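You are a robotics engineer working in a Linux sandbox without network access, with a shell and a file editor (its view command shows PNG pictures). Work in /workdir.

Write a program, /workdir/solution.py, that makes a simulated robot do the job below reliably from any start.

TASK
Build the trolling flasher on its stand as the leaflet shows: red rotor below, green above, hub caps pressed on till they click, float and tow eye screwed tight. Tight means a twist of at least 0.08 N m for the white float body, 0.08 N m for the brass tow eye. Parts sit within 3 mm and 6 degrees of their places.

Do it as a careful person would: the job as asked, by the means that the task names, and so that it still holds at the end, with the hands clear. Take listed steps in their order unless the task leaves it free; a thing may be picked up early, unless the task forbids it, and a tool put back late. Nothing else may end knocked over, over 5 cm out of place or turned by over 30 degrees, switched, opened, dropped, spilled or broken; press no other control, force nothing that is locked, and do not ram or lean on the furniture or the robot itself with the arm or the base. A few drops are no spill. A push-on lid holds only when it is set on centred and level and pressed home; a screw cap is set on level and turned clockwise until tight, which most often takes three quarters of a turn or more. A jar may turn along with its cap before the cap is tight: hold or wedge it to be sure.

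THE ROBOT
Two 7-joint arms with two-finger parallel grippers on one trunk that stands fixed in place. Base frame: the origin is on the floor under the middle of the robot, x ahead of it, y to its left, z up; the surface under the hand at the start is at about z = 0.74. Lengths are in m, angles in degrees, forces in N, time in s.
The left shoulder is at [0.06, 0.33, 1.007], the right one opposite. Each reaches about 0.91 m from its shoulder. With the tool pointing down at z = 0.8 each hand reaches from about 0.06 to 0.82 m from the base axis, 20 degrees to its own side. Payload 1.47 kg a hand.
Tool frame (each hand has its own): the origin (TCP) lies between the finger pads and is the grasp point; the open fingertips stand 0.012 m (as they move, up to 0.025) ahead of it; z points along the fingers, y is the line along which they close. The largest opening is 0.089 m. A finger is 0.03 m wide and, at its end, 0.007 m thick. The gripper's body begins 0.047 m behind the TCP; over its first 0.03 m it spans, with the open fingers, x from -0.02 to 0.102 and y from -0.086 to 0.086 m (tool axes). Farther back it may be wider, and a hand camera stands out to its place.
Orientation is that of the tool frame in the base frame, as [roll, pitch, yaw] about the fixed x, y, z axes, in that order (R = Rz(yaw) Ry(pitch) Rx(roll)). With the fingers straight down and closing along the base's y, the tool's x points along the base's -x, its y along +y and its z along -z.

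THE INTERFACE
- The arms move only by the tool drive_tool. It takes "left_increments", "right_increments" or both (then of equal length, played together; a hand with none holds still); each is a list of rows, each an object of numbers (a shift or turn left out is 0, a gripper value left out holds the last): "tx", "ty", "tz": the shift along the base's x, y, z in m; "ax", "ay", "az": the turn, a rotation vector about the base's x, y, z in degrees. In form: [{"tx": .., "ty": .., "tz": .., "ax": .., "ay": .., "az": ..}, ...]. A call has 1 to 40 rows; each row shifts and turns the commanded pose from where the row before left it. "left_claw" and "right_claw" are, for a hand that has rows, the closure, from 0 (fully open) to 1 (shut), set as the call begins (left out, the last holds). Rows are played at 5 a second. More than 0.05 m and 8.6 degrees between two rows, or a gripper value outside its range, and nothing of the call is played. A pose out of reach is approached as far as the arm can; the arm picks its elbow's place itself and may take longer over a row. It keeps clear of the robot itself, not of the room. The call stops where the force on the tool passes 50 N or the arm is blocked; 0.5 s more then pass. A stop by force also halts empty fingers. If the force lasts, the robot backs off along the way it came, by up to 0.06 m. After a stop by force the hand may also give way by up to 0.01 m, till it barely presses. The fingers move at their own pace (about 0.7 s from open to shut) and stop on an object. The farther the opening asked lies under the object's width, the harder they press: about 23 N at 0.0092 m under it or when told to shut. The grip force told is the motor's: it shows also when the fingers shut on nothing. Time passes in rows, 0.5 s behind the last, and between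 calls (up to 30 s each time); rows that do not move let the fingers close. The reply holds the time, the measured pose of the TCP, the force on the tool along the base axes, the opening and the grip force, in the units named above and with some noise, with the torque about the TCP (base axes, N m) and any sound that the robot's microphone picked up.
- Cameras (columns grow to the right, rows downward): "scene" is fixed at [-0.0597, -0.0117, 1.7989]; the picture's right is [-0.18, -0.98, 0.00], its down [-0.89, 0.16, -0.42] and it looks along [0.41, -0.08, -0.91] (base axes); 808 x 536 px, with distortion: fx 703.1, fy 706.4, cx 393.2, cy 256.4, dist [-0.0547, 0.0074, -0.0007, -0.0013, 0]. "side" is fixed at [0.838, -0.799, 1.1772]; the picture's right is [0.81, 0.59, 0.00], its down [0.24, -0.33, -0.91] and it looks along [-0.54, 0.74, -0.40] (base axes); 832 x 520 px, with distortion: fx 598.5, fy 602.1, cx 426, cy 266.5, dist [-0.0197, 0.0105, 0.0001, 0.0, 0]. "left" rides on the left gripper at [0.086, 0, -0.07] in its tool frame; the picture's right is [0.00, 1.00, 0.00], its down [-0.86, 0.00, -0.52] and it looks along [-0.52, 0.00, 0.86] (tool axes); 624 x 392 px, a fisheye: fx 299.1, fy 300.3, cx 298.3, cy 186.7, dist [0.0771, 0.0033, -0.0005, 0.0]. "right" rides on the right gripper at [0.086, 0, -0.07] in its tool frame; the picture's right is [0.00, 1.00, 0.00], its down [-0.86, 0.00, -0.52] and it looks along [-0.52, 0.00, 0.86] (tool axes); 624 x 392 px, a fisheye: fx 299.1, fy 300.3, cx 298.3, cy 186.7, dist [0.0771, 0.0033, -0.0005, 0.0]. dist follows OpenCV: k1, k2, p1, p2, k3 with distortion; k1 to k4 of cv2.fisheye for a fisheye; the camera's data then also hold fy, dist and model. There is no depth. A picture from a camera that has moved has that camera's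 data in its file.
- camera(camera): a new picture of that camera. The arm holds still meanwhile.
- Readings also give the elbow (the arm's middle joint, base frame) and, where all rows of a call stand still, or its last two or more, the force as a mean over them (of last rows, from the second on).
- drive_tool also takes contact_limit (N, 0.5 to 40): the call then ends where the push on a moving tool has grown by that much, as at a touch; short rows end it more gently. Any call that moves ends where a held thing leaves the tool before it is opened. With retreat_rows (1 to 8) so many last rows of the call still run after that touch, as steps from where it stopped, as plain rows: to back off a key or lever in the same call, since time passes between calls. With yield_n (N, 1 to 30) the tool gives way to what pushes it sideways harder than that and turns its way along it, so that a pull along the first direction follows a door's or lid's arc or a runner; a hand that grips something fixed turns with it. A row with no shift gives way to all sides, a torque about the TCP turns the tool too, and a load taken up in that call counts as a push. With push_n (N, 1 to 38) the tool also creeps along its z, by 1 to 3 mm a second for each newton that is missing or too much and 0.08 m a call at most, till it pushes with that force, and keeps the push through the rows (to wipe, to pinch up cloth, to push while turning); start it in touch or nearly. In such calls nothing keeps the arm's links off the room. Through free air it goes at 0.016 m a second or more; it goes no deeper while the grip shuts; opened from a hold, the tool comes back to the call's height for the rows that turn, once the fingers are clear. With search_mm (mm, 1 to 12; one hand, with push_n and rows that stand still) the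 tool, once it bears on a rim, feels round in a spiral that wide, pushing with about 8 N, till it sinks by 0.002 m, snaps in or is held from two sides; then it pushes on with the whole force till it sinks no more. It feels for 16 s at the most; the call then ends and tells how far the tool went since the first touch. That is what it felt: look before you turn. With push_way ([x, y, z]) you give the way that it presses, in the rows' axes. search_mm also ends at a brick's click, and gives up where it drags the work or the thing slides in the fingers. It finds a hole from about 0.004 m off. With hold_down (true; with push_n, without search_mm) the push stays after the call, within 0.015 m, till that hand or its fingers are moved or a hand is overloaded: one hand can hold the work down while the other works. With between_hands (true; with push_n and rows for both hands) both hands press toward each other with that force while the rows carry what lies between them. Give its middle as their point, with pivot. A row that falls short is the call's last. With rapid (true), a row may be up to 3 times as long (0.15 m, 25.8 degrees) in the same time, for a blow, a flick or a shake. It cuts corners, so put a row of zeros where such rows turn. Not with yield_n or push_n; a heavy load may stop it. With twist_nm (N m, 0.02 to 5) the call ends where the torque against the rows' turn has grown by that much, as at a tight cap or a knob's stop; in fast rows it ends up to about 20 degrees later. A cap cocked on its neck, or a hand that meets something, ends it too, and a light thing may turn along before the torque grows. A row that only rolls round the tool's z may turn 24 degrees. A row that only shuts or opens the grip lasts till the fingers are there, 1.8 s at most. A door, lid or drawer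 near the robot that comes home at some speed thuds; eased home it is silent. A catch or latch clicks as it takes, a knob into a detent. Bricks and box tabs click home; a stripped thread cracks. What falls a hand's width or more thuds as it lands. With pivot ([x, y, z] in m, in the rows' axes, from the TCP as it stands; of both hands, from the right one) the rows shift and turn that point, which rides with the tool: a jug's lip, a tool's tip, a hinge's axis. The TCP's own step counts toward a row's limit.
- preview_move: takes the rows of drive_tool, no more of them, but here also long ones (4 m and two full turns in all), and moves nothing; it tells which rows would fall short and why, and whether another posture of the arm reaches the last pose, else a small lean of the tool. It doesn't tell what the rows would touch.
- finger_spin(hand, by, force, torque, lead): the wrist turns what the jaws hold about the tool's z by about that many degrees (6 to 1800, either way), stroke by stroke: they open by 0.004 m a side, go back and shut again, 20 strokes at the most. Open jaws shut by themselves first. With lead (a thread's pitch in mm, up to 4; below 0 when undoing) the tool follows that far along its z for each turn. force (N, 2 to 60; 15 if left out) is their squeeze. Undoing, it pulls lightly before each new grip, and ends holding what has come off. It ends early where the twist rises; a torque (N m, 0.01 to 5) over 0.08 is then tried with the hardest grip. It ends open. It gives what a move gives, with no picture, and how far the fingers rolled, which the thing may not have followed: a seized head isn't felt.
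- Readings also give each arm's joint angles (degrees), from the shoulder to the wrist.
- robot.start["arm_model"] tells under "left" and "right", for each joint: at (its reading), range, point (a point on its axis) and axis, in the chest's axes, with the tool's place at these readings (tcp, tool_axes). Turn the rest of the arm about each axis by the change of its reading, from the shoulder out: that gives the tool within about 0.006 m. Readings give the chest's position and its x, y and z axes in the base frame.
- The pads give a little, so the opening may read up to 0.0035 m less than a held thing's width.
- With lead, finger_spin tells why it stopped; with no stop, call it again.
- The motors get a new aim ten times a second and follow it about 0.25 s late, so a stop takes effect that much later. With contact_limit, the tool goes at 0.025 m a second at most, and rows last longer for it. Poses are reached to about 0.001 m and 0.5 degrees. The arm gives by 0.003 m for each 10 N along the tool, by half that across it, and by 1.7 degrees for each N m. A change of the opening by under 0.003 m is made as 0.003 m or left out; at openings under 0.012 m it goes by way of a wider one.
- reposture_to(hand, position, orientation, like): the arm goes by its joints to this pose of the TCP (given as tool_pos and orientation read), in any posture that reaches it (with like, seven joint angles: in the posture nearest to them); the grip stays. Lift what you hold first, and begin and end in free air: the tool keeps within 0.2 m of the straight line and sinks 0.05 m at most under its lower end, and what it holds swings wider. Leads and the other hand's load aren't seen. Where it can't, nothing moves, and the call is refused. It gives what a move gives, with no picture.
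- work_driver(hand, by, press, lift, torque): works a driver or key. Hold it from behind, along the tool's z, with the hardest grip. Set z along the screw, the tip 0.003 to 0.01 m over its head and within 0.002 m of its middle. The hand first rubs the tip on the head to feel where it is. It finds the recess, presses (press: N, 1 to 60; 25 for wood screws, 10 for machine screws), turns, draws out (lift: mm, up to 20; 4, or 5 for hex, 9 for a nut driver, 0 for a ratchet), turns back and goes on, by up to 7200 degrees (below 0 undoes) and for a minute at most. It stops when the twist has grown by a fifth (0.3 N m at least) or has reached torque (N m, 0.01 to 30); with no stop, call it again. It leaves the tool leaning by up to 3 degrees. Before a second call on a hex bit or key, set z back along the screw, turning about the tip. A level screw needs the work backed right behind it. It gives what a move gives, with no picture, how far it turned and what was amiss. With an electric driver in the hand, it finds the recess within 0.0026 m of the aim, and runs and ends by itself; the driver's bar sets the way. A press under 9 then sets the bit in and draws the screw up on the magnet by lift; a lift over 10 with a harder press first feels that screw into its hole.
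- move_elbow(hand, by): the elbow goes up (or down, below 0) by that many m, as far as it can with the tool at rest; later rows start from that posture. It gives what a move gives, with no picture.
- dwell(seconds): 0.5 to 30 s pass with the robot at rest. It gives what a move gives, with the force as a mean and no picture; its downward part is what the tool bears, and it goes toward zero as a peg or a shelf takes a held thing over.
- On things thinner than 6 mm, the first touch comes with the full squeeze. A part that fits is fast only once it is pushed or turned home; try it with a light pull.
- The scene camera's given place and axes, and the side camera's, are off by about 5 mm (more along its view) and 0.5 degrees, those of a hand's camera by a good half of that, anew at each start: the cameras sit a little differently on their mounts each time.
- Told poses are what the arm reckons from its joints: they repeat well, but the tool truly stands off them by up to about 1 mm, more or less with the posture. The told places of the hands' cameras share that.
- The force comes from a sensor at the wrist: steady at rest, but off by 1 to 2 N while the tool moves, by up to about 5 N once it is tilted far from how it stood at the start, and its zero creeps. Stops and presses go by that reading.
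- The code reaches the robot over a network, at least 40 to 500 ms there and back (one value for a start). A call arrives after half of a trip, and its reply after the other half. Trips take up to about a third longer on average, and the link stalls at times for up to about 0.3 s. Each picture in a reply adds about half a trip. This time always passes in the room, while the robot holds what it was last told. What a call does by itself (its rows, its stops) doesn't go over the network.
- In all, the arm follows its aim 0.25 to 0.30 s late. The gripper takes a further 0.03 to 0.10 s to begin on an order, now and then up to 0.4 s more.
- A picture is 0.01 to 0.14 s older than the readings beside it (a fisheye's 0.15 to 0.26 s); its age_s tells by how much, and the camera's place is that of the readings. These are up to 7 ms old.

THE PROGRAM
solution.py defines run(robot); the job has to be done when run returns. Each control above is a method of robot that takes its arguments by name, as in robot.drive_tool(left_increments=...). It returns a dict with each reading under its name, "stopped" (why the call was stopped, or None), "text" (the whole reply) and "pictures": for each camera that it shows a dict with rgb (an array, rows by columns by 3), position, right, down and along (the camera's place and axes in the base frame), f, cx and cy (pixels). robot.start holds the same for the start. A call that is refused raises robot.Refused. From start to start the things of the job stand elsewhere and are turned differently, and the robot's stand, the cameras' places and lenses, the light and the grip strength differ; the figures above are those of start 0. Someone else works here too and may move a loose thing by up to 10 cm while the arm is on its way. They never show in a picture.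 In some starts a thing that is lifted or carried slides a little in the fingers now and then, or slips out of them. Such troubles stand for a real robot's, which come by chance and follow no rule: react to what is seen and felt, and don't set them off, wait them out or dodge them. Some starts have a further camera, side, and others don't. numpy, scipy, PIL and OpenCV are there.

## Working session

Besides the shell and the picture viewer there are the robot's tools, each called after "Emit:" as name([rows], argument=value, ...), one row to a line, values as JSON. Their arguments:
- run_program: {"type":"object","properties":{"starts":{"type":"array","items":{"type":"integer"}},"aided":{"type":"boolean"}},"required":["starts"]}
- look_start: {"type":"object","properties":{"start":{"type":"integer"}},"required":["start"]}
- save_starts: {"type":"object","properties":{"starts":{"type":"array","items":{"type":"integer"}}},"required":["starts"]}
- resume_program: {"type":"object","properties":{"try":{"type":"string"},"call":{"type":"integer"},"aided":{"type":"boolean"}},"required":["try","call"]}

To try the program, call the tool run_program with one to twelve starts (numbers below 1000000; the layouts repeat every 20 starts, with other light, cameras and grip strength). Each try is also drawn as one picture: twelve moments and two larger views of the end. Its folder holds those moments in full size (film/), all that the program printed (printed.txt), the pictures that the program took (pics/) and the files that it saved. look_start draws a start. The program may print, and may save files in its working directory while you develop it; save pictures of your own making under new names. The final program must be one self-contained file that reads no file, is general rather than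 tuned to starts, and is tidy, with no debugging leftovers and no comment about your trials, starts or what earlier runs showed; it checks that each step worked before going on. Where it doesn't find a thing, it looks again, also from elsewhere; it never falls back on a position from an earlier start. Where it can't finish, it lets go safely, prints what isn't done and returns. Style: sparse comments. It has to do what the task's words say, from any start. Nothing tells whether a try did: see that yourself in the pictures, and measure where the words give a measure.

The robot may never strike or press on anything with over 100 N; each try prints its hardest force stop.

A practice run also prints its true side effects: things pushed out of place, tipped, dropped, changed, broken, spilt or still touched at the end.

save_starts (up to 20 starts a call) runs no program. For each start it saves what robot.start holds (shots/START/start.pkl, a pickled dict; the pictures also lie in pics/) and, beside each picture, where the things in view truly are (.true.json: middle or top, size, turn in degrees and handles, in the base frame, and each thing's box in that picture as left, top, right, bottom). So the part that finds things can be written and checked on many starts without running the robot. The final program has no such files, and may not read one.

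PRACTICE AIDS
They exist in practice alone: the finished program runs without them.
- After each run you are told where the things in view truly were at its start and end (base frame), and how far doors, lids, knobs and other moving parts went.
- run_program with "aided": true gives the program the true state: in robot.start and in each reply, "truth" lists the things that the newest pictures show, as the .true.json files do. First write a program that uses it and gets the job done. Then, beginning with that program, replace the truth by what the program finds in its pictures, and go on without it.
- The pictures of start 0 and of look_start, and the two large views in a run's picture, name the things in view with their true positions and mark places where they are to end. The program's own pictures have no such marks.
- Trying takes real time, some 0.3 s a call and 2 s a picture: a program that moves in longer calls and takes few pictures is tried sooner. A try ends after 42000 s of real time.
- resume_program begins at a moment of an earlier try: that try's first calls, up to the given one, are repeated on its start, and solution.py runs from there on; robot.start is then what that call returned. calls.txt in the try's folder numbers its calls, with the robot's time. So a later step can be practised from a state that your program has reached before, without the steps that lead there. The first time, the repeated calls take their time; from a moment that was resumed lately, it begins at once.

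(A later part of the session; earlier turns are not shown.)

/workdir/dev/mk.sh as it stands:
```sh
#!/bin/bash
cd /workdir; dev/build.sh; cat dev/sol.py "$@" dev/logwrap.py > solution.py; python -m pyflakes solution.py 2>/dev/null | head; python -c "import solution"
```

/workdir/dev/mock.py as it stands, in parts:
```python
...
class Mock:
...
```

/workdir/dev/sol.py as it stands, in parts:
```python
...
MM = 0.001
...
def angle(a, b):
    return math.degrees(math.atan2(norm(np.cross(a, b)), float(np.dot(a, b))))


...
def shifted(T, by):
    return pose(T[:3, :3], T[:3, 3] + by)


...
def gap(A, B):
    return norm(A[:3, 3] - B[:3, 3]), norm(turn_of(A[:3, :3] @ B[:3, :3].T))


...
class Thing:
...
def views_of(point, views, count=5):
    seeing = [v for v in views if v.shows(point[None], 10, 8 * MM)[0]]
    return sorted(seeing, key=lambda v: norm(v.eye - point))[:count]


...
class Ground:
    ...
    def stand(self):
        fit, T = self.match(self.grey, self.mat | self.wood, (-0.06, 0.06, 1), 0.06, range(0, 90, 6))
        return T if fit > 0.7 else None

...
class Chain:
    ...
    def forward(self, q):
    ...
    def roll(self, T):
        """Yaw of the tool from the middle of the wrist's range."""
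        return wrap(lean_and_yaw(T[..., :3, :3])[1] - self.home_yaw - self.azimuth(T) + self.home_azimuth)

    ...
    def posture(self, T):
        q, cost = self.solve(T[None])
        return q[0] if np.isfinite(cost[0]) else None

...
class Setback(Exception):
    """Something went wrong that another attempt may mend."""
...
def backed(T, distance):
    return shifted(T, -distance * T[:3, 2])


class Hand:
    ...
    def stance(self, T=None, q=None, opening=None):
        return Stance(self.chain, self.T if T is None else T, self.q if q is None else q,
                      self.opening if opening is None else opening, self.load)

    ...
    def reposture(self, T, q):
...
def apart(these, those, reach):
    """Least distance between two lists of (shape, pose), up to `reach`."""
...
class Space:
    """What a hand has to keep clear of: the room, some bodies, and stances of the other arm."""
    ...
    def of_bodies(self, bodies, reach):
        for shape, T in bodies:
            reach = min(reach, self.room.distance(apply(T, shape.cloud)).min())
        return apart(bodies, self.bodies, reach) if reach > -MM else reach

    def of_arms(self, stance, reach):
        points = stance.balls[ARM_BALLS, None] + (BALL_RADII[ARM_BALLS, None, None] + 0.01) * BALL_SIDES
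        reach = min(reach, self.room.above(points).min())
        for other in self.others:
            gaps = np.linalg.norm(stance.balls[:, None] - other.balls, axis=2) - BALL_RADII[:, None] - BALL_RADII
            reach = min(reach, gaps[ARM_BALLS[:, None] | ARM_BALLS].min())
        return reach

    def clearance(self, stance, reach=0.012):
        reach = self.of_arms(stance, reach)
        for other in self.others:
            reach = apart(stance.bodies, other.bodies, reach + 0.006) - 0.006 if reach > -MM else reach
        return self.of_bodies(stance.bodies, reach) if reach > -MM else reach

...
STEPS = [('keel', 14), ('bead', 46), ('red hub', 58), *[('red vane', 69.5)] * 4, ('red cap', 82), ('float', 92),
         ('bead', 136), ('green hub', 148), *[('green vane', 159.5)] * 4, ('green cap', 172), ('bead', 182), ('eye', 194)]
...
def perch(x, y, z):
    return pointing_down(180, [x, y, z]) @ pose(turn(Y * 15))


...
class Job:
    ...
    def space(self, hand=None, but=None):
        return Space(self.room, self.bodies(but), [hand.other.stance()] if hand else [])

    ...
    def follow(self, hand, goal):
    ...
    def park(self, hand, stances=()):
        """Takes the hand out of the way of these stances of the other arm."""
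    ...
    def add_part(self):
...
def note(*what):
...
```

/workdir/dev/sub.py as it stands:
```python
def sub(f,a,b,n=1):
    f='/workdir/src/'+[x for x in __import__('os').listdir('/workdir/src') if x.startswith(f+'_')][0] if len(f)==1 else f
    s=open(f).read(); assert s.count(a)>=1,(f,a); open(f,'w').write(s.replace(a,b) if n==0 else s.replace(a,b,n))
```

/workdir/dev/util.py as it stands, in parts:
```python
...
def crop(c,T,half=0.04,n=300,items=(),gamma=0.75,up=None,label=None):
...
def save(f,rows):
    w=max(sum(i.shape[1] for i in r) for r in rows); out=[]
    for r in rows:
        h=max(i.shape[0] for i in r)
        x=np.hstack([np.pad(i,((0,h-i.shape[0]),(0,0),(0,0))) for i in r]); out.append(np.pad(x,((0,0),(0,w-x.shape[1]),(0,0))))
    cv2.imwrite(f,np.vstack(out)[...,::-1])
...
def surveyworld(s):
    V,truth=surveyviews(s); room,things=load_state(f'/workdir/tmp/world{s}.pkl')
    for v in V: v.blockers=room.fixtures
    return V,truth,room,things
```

```bash
cd /workdir && cat > tmp/x.py <<'E'
import sys; sys.path.insert(0,'dev')
from mock import *
orig=Space.route
def rt(self,hand,goal):
    r=orig(self,hand,goal)
    if r is None:
        q=hand.chain.posture(goal); print(hand.name,'from',hand.T[:3,3],hand.q.round(),'to',goal[:3,3],goal[:3,2],q.round())
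        for T,qq in ((hand.T,hand.q),(goal,q)):
            st=hand.stance(T,qq); print('arms',round(self.of_arms(st,0.05)/MM),'bodies',round(self.of_bodies(st.bodies,0.05)/MM),'other',round(apart(st.bodies,self.others[0].bodies,0.05)/MM))
        qs=np.linspace(hand.q,q,10); P=hand.chain.forward(qs)[0]; print(P[:,:3,3].T, [round(self.clearance(hand.stance(T,x))/MM) for T,x in zip(P,qs)])
        sys.exit()
    return r
Space.route=rt
m=Mock(int(sys.argv[1])); job=Job(m); job.room=job.tower.room=m.room; job.loose=[Thing(t.kind,t.T.copy(),t.lie,t.merit) for t in m.things]
for h in job.hands: T=perch(0.42,0.38*h.side,0.97); h.reposture(T,h.chain.posture(T))
for _ in STEPS: job.add_part()
E
OMP_NUM_THREADS=1 python tmp/x.py 5
```

```text
right from [ 0.583 -0.069  0.836] [16. 40.  2. 84. 24. 71. 52.] to [ 0.42  -0.002  0.904] [ 0.452  0.    -0.892] [  47.   -1.    0.  136.  -38.   33. -103.]
arms 44 bodies 32 other 10
arms 13 bodies 50 other 20
[[ 0.583  0.567  0.553  0.54   0.526  0.512  0.494  0.474  0.449  0.42 ]
 [-0.069 -0.068 -0.067 -0.064 -0.058 -0.051 -0.041 -0.028 -0.015 -0.002]
 [ 0.836  0.838  0.844  0.851  0.86   0.87   0.881  0.89   0.898  0.904]] [4, -12, -3, -20, -22, -49, -68, -51, -16, 12]
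```

```bash
cd /workdir && python - <<'E'
import sys; sys.path.insert(0,'dev')
from sub import sub
sub('i',"""# Straight moves by which a hand gets into free air: back along its fingers, and up.
WAYS_OUT = np.array([(0, 0), (0, 0.03), (0.04, 0), (0, 0.07), (0.09, 0), (0, 0.12), (0.08, 0.08), (0, 0.18)])""",
"""# Straight moves by which a hand gets into free air: back along its fingers, out to its own side, and up.
WAYS_OUT = np.array([(0, 0, 0), (0, 0, 3), (4, 0, 0), (0, 0, 7), (9, 0, 0), (0, 7, 2), (0, 0, 12), (8, 0, 8), (3, 13, 5),
                     (0, 0, 18)]) / 100""")
sub('i',"shifted(backed(T, back), Z * rise) for back, rise in WAYS_OUT] for T in ends])","shifted(backed(T, back), [0, out * hand.side, up]) for back, out, up in WAYS_OUT] for T in ends])")
sub('j',"    bounds += np.abs(hand.chain.roll(poses)","    bounds += 12 * np.maximum(0, 0.1 - (poses[:, :3, 3] - 0.1 * poses[:, :3, 2] - space.room.stand[:3, 3])[:, 1] * hand.side)\n    bounds += np.abs(hand.chain.roll(poses)")
sub('j',"        cost += 6 * max(0, (space.room.stand[1, 3] - places[0, 1, 3]) * hand.side)\n","        cost += 6 * np.maximum(0, (space.room.stand[1, 3] - tools[..., 1, 3] + 0.2 * tools[..., 1, 2]) * hand.side)\n")
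sub('l',"""        if gap(hand.T, goal)[0] < 0.3 * MM and gap(hand.T, goal)[1] < 0.3 or self.follow(hand, goal):
            return
        q = hand.chain.posture(goal)
        if q is not None and not hand.other.held:
            note('making way for', hand.name)
            self.park(hand.other, [hand.stance(goal, q)])
            if self.follow(hand, goal):
                return
""","""        q = hand.chain.posture(goal)
        if q is None:
            raise Setback(f'the {hand.name} arm does not reach')
        there = hand.stance(goal, q)
        roomy = hand.other.held or Space(self.room, [], [hand.other.stance()]).from_others(there, 0.02) > 0.015
        if roomy and self.follow(hand, goal):
            return
        if not hand.other.held:
            note('making way for', hand.name)
            self.park(hand.other, [there])
            if self.follow(hand, goal):
                return
""")
sub('i',"""        far, turned_by = gap(*ends)
""","""        far, turned_by = gap(*ends)
        if far < 0.3 * MM and turned_by < 0.3:
            return []
""")
sub('i',"""    def clearance(self, stance, reach=0.012):
        reach = self.of_arms(stance, reach)
        for other in self.others:
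            reach = apart(stance.bodies, other.bodies, reach + 0.006) - 0.006 if reach > -MM else reach
""","""    def from_others(self, stance, reach):
        reach = self.of_arms(stance, reach)
        for other in self.others:
            reach = apart(stance.bodies, other.bodies, reach + 0.006) - 0.006 if reach > -MM else reach
        return reach

    def clearance(self, stance, reach=0.012):
        reach = self.from_others(stance, reach)
""")
E
dev/mk.sh; export OMP_NUM_THREADS=1; (SURVEY=1 SHOW=1 timeout 550 python dev/mock.py 3 2>&1 | tail -12 | cut -c1-200) & (timeout 550 python dev/mock.py 5 2>&1 | tail -12| cut -c1-200); wait
```

```text
[44 t48 c26] SETBACK the right hand has no free way
[45 t49 c26] SETBACK the right hand has no free way
[45 t49 c27] SETBACK the right hand has no free way
start 3 built 0
  sim 51 calls 46 pics 20 cpu 26
  HIT 364 right rows -4.0
  HIT 364 right rows -5.8
  HIT 364 right rows -7.6
  HIT 364 right rows -9.4
  HIT 364 right rows -11.1
  HIT 364 right rows -12.7
  HIT 365 right rows -11.8
  HIT 366 right rows -1.2
  HIT 440 right rows -2.9
  HIT 440 right rows -3.5
built 17
  sim 776 calls 590 pics 194 cpu 72
```

```bash
cd /workdir && OMP_NUM_THREADS=1 python tmp/x.py 3; cut -c1-170 tmp/mock5/notes.txt | grep -E '^\[(35[0-9]|36[0-9]|43[5-9]|440|58[0-9]) ' | head -40
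```

```text
right from [ 0.42 -0.38  0.97] [ -9. -32.  -0. 150.   3.  47. -11.] to [0.245 0.018 0.836] [ 0.436  0.117 -0.892] [ 65.  -7.   1. 153. -53.  26. -81.]
arms 50 bodies 50 other 50
arms 50 bodies 50 other 21
[[ 0.42   0.428  0.432  0.431  0.422  0.405  0.379  0.343  0.298  0.245]
 [-0.38  -0.34  -0.297 -0.251 -0.202 -0.151 -0.102 -0.056 -0.015  0.018]
 [ 0.97   0.955  0.941  0.927  0.913  0.899  0.884  0.869  0.853  0.836]] [12, 12, 12, 12, 12, -11, -12, -23, -23, 12]
[352 t475 c42] at grasp [0. 0. 0.] [0. 0. 0.]
[353 t476 c42] shut 14.47 of 15 [0. 0. 0.] 0
[354 t477 c42] grip right [ 0.01 -0.01 -0.09] [ 0.08 -0.19 -0. ] judge 1.0 0.92 opening 14.47
[357 t483 c43] sight [-0.51 -0.7 0.21] [ 0.56 -0.21 1.68] apart [ 0.07 -0.02 -0.25] ((0.92), (0.81))
[357 t483 c43] grip right [ 0.26 0.08 -0.38] [0.13 0.09 0.05] judge 1.0 0.88 opening 14.47
[360 t485 c43] sight [-0.6 -0.54 0.37] [ 0.53 -0.28 2.45] apart [-0.02 -0.12 -0.33] ((0.91), (0.82))
[360 t485 c43] grip right [ 0. 0.03 -0.03] [0.02 0.13 0.07] judge 1.0 0.89 opening 14.47
[363 t486 c43] before descent [-0.02 0.02 58.28] entry 55.0 lean 0.62
[364 t488 c43] entered [-0. -0. 48.] [0. 0. 0.]
[365 t492 c43] stopped right touch [0. 0. 0.]
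[365 t492 c43] down [-0.01 -0.02 -0.29] [0. 0. 0.]
[367 t494 c44] sight [-0.14 -0.35 0.02] [0.42 0.02 2.65] apart [-0.14 -0.12 0.07] ((0.84), (0.86))
[367 t494 c44] placed green hub [ 0.17 0.06 -0.15] [-0.03 0.23 -0.18] ((0.99), (0.87))
[367 t494 c44] ======== step 11 green vane
[436 t575 c54] last look [ 0.35 0.05 -0.02] 0.1 ((0.99), (0.67))
[439 t580 c54] at grasp [0. 0. 0.] [0. 0. 0.]
[440 t581 c54] shut 0.62 of 1 [0. 0. 0.] 0
[580 t763 c71] examined eye free 817.26 moved [ 0.13 -0.16 -0.37] tilt 98.72 98.61 ((0.99), (0.88))
[580 t763 c71] no plan
[580 t763 c71] SETBACK there is no eye to be had
[580 t763 c71] ======== step 17 eye
[584 t767 c72] examined eye free 859.79 moved [-0.06 -0.05 -0.22] tilt 98.72 98.64 ((0.99), (0.91))
[584 t767 c72] no plan
[584 t767 c72] SETBACK there is no eye to be had
[584 t767 c72] ======== step 17 eye
[587 t770 c73] examined eye free 836.26 moved [-0.03 -0. -0.01] tilt 98.72 98.54 ((0.99), (0.91))
[587 t770 c73] no plan
[587 t770 c73] SETBACK there is no eye to be had
```

```bash
cd /workdir && ls runs/003_start0/pics | grep png | wc -l; export OMP_NUM_THREADS=1; python - <<'E'
import sys; sys.path.insert(0,'dev')
from util import *
rows=[]
for s in (0,1,5,7,3):
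    V,truth,room,things=surveyworld(s)
    e=max([t for t in things if t.kind.name=='eye'],key=lambda t:t.merit)
    vs=views_of(e.core,V,4); print(s,e.core,angle(e.T[:3,2],Z),angle(e.T[:3,1],Z),e.lie,e.merit)
    rows.append([crop(v,e.core,0.035,250,[(e.shape,e.T)] if k>1 else [],label=str(s)) for k,v in enumerate(vs[:2]+vs[:3])])
save('tmp/a.png',rows)
E
```

```text
59
0 [ 0.307 -0.269  0.763] 71.8317215426448 35.64265434200121 free 226.35252208557498
1 [ 0.268 -0.066  0.75 ] 81.56867464062081 41.69247206695949 free 378.1327793846283
5 [ 0.414 -0.135  0.758] 98.72385082204578 9.257784524269978 free 669.8214676416411
7 [ 0.353 -0.195  0.757] 102.72657654714023 12.726591841077706 flat 725.771689161244
3 [ 0.383 -0.159  0.757] 102.69240570217981 12.692406205735537 flat 726.8509879338245
```

View /workdir/tmp/a.png

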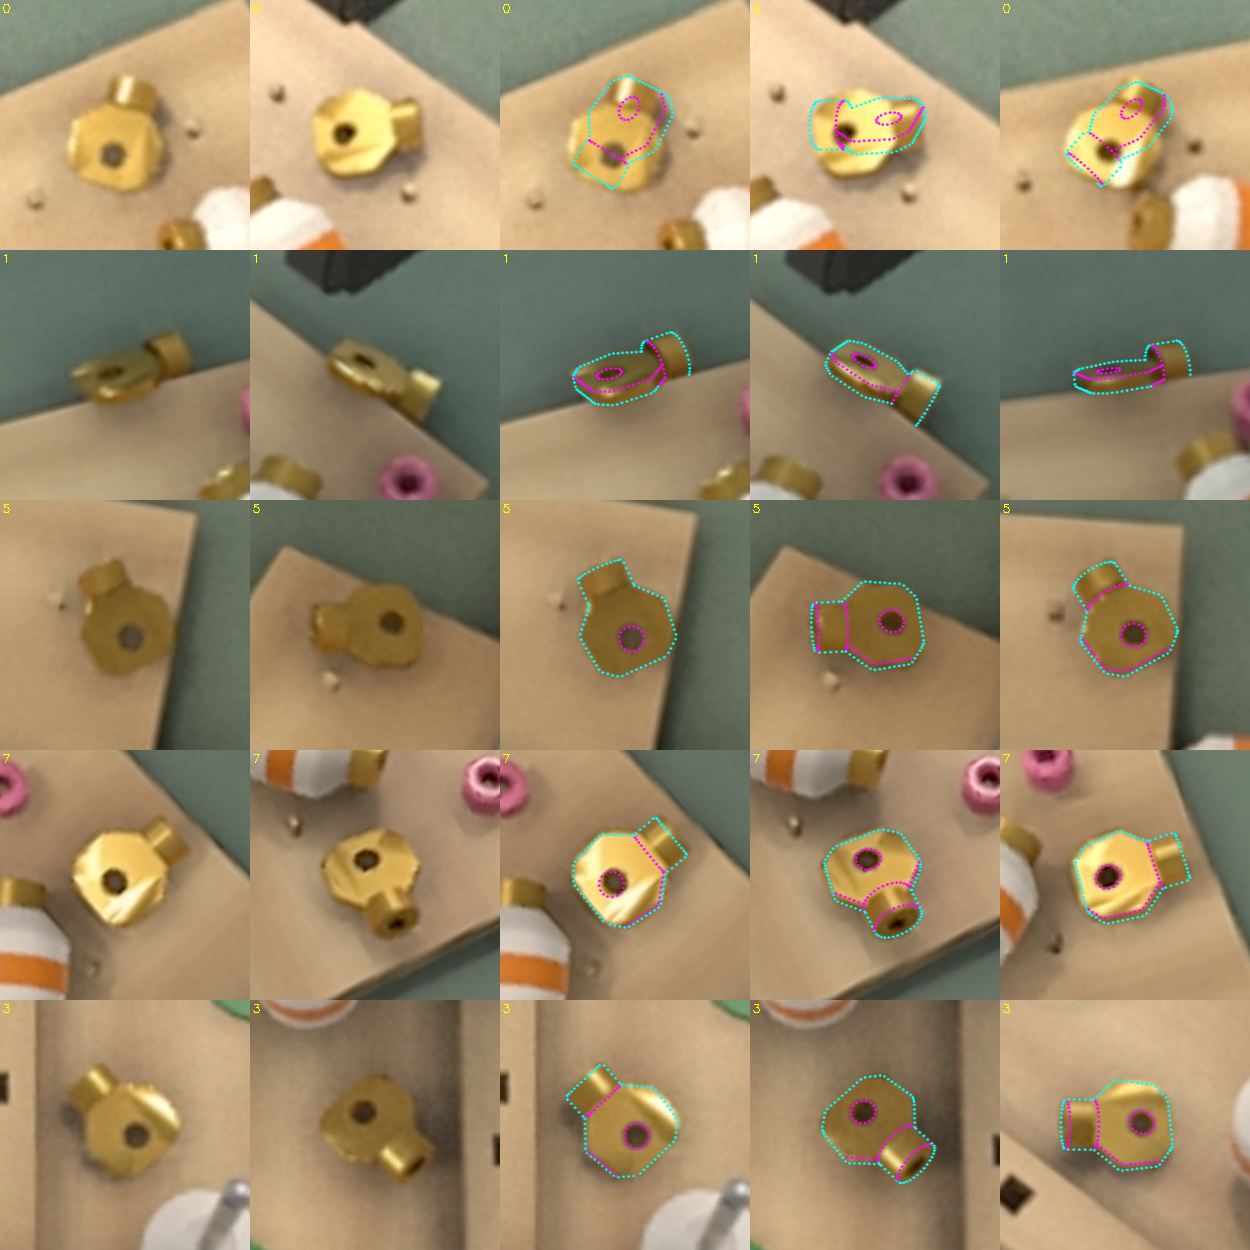

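```bash
cd /workdir && ls && wc -l src/*.py dev/*.py
```

```text
dev
old
pics
runs
shots
solution.py
src
start0
tmp
   105 src/a_geom.py
    93 src/b_shape.py
    89 src/c_parts.py
   205 src/d_view.py
    65 src/e_fit.py
   243 src/f_find.py
   134 src/g_room.py
    98 src/h_arm.py
   245 src/i_hand.py
   280 src/j_plan.py
    58 src/k_tower.py
   390 src/l_job.py
    98 dev/base.py
    83 dev/devtools.py
    38 dev/dims.py
    16 dev/e1.py
    40 dev/e2.py
    61 dev/e3.py
    35 dev/e4.py
    44 dev/e5.py
    20 dev/e6.py
    49 dev/logwrap.py
   106 dev/mock.py
  2088 dev/sol.py
     3 dev/sub.py
    75 dev/util.py
  4761 total
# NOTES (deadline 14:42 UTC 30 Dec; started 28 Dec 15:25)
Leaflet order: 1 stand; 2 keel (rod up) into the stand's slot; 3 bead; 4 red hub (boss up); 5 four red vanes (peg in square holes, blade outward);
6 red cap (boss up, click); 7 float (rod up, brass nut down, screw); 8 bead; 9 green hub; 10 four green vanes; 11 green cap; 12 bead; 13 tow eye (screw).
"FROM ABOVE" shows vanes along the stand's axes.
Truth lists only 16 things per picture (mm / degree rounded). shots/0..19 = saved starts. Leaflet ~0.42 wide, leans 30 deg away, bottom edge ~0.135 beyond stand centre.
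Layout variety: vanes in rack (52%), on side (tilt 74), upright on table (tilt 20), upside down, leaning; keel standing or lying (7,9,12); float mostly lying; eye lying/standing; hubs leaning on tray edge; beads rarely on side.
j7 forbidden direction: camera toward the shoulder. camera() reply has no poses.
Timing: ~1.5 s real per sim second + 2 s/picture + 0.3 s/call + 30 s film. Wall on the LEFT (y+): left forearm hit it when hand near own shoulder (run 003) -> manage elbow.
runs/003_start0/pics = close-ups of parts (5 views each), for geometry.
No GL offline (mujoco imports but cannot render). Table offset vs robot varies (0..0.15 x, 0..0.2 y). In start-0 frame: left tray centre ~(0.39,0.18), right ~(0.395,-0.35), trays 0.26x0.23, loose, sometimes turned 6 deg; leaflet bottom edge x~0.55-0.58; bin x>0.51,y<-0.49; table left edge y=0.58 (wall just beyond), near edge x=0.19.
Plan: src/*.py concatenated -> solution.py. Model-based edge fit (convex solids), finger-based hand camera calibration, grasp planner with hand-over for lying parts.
## Measured dims (mm)
vane (origin peg axis at block underside): block x -7.5..11,y+-6,z 0..11; peg +-4, 10 long, chamfer; blade centre z5.5, pitch red +30 / green -30 about x, tip 82, half width 15.3
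hub r28 h11.5, boss r7.5 to 24, holes centre r17 half 4.1, bore r2.8; cap r23.5 h2, boss r8.7 to 10; bead r7.5 h12 (chamfers)
keel 36x12x32, rod r2.5 to 87; float nut r8 h7.4, r15 z15..35, band 21..29, r7 at 44, rod to 111; eye nut r7 h8, plate +-13 (~4 thick) to 30, hole r3.6 at 21.5
stand plate 120x120x14, block 56x30 to 33, slot 37x13; tray 235x265x12, rack x 18.5..43, y+-122.7, top 24 (tray frame); small pins on trays
dev/dims.py = dimension fitter; dev/util.py = crop/ortho/save helpers; dev/build.sh concatenates src -> dev/sol.py
```

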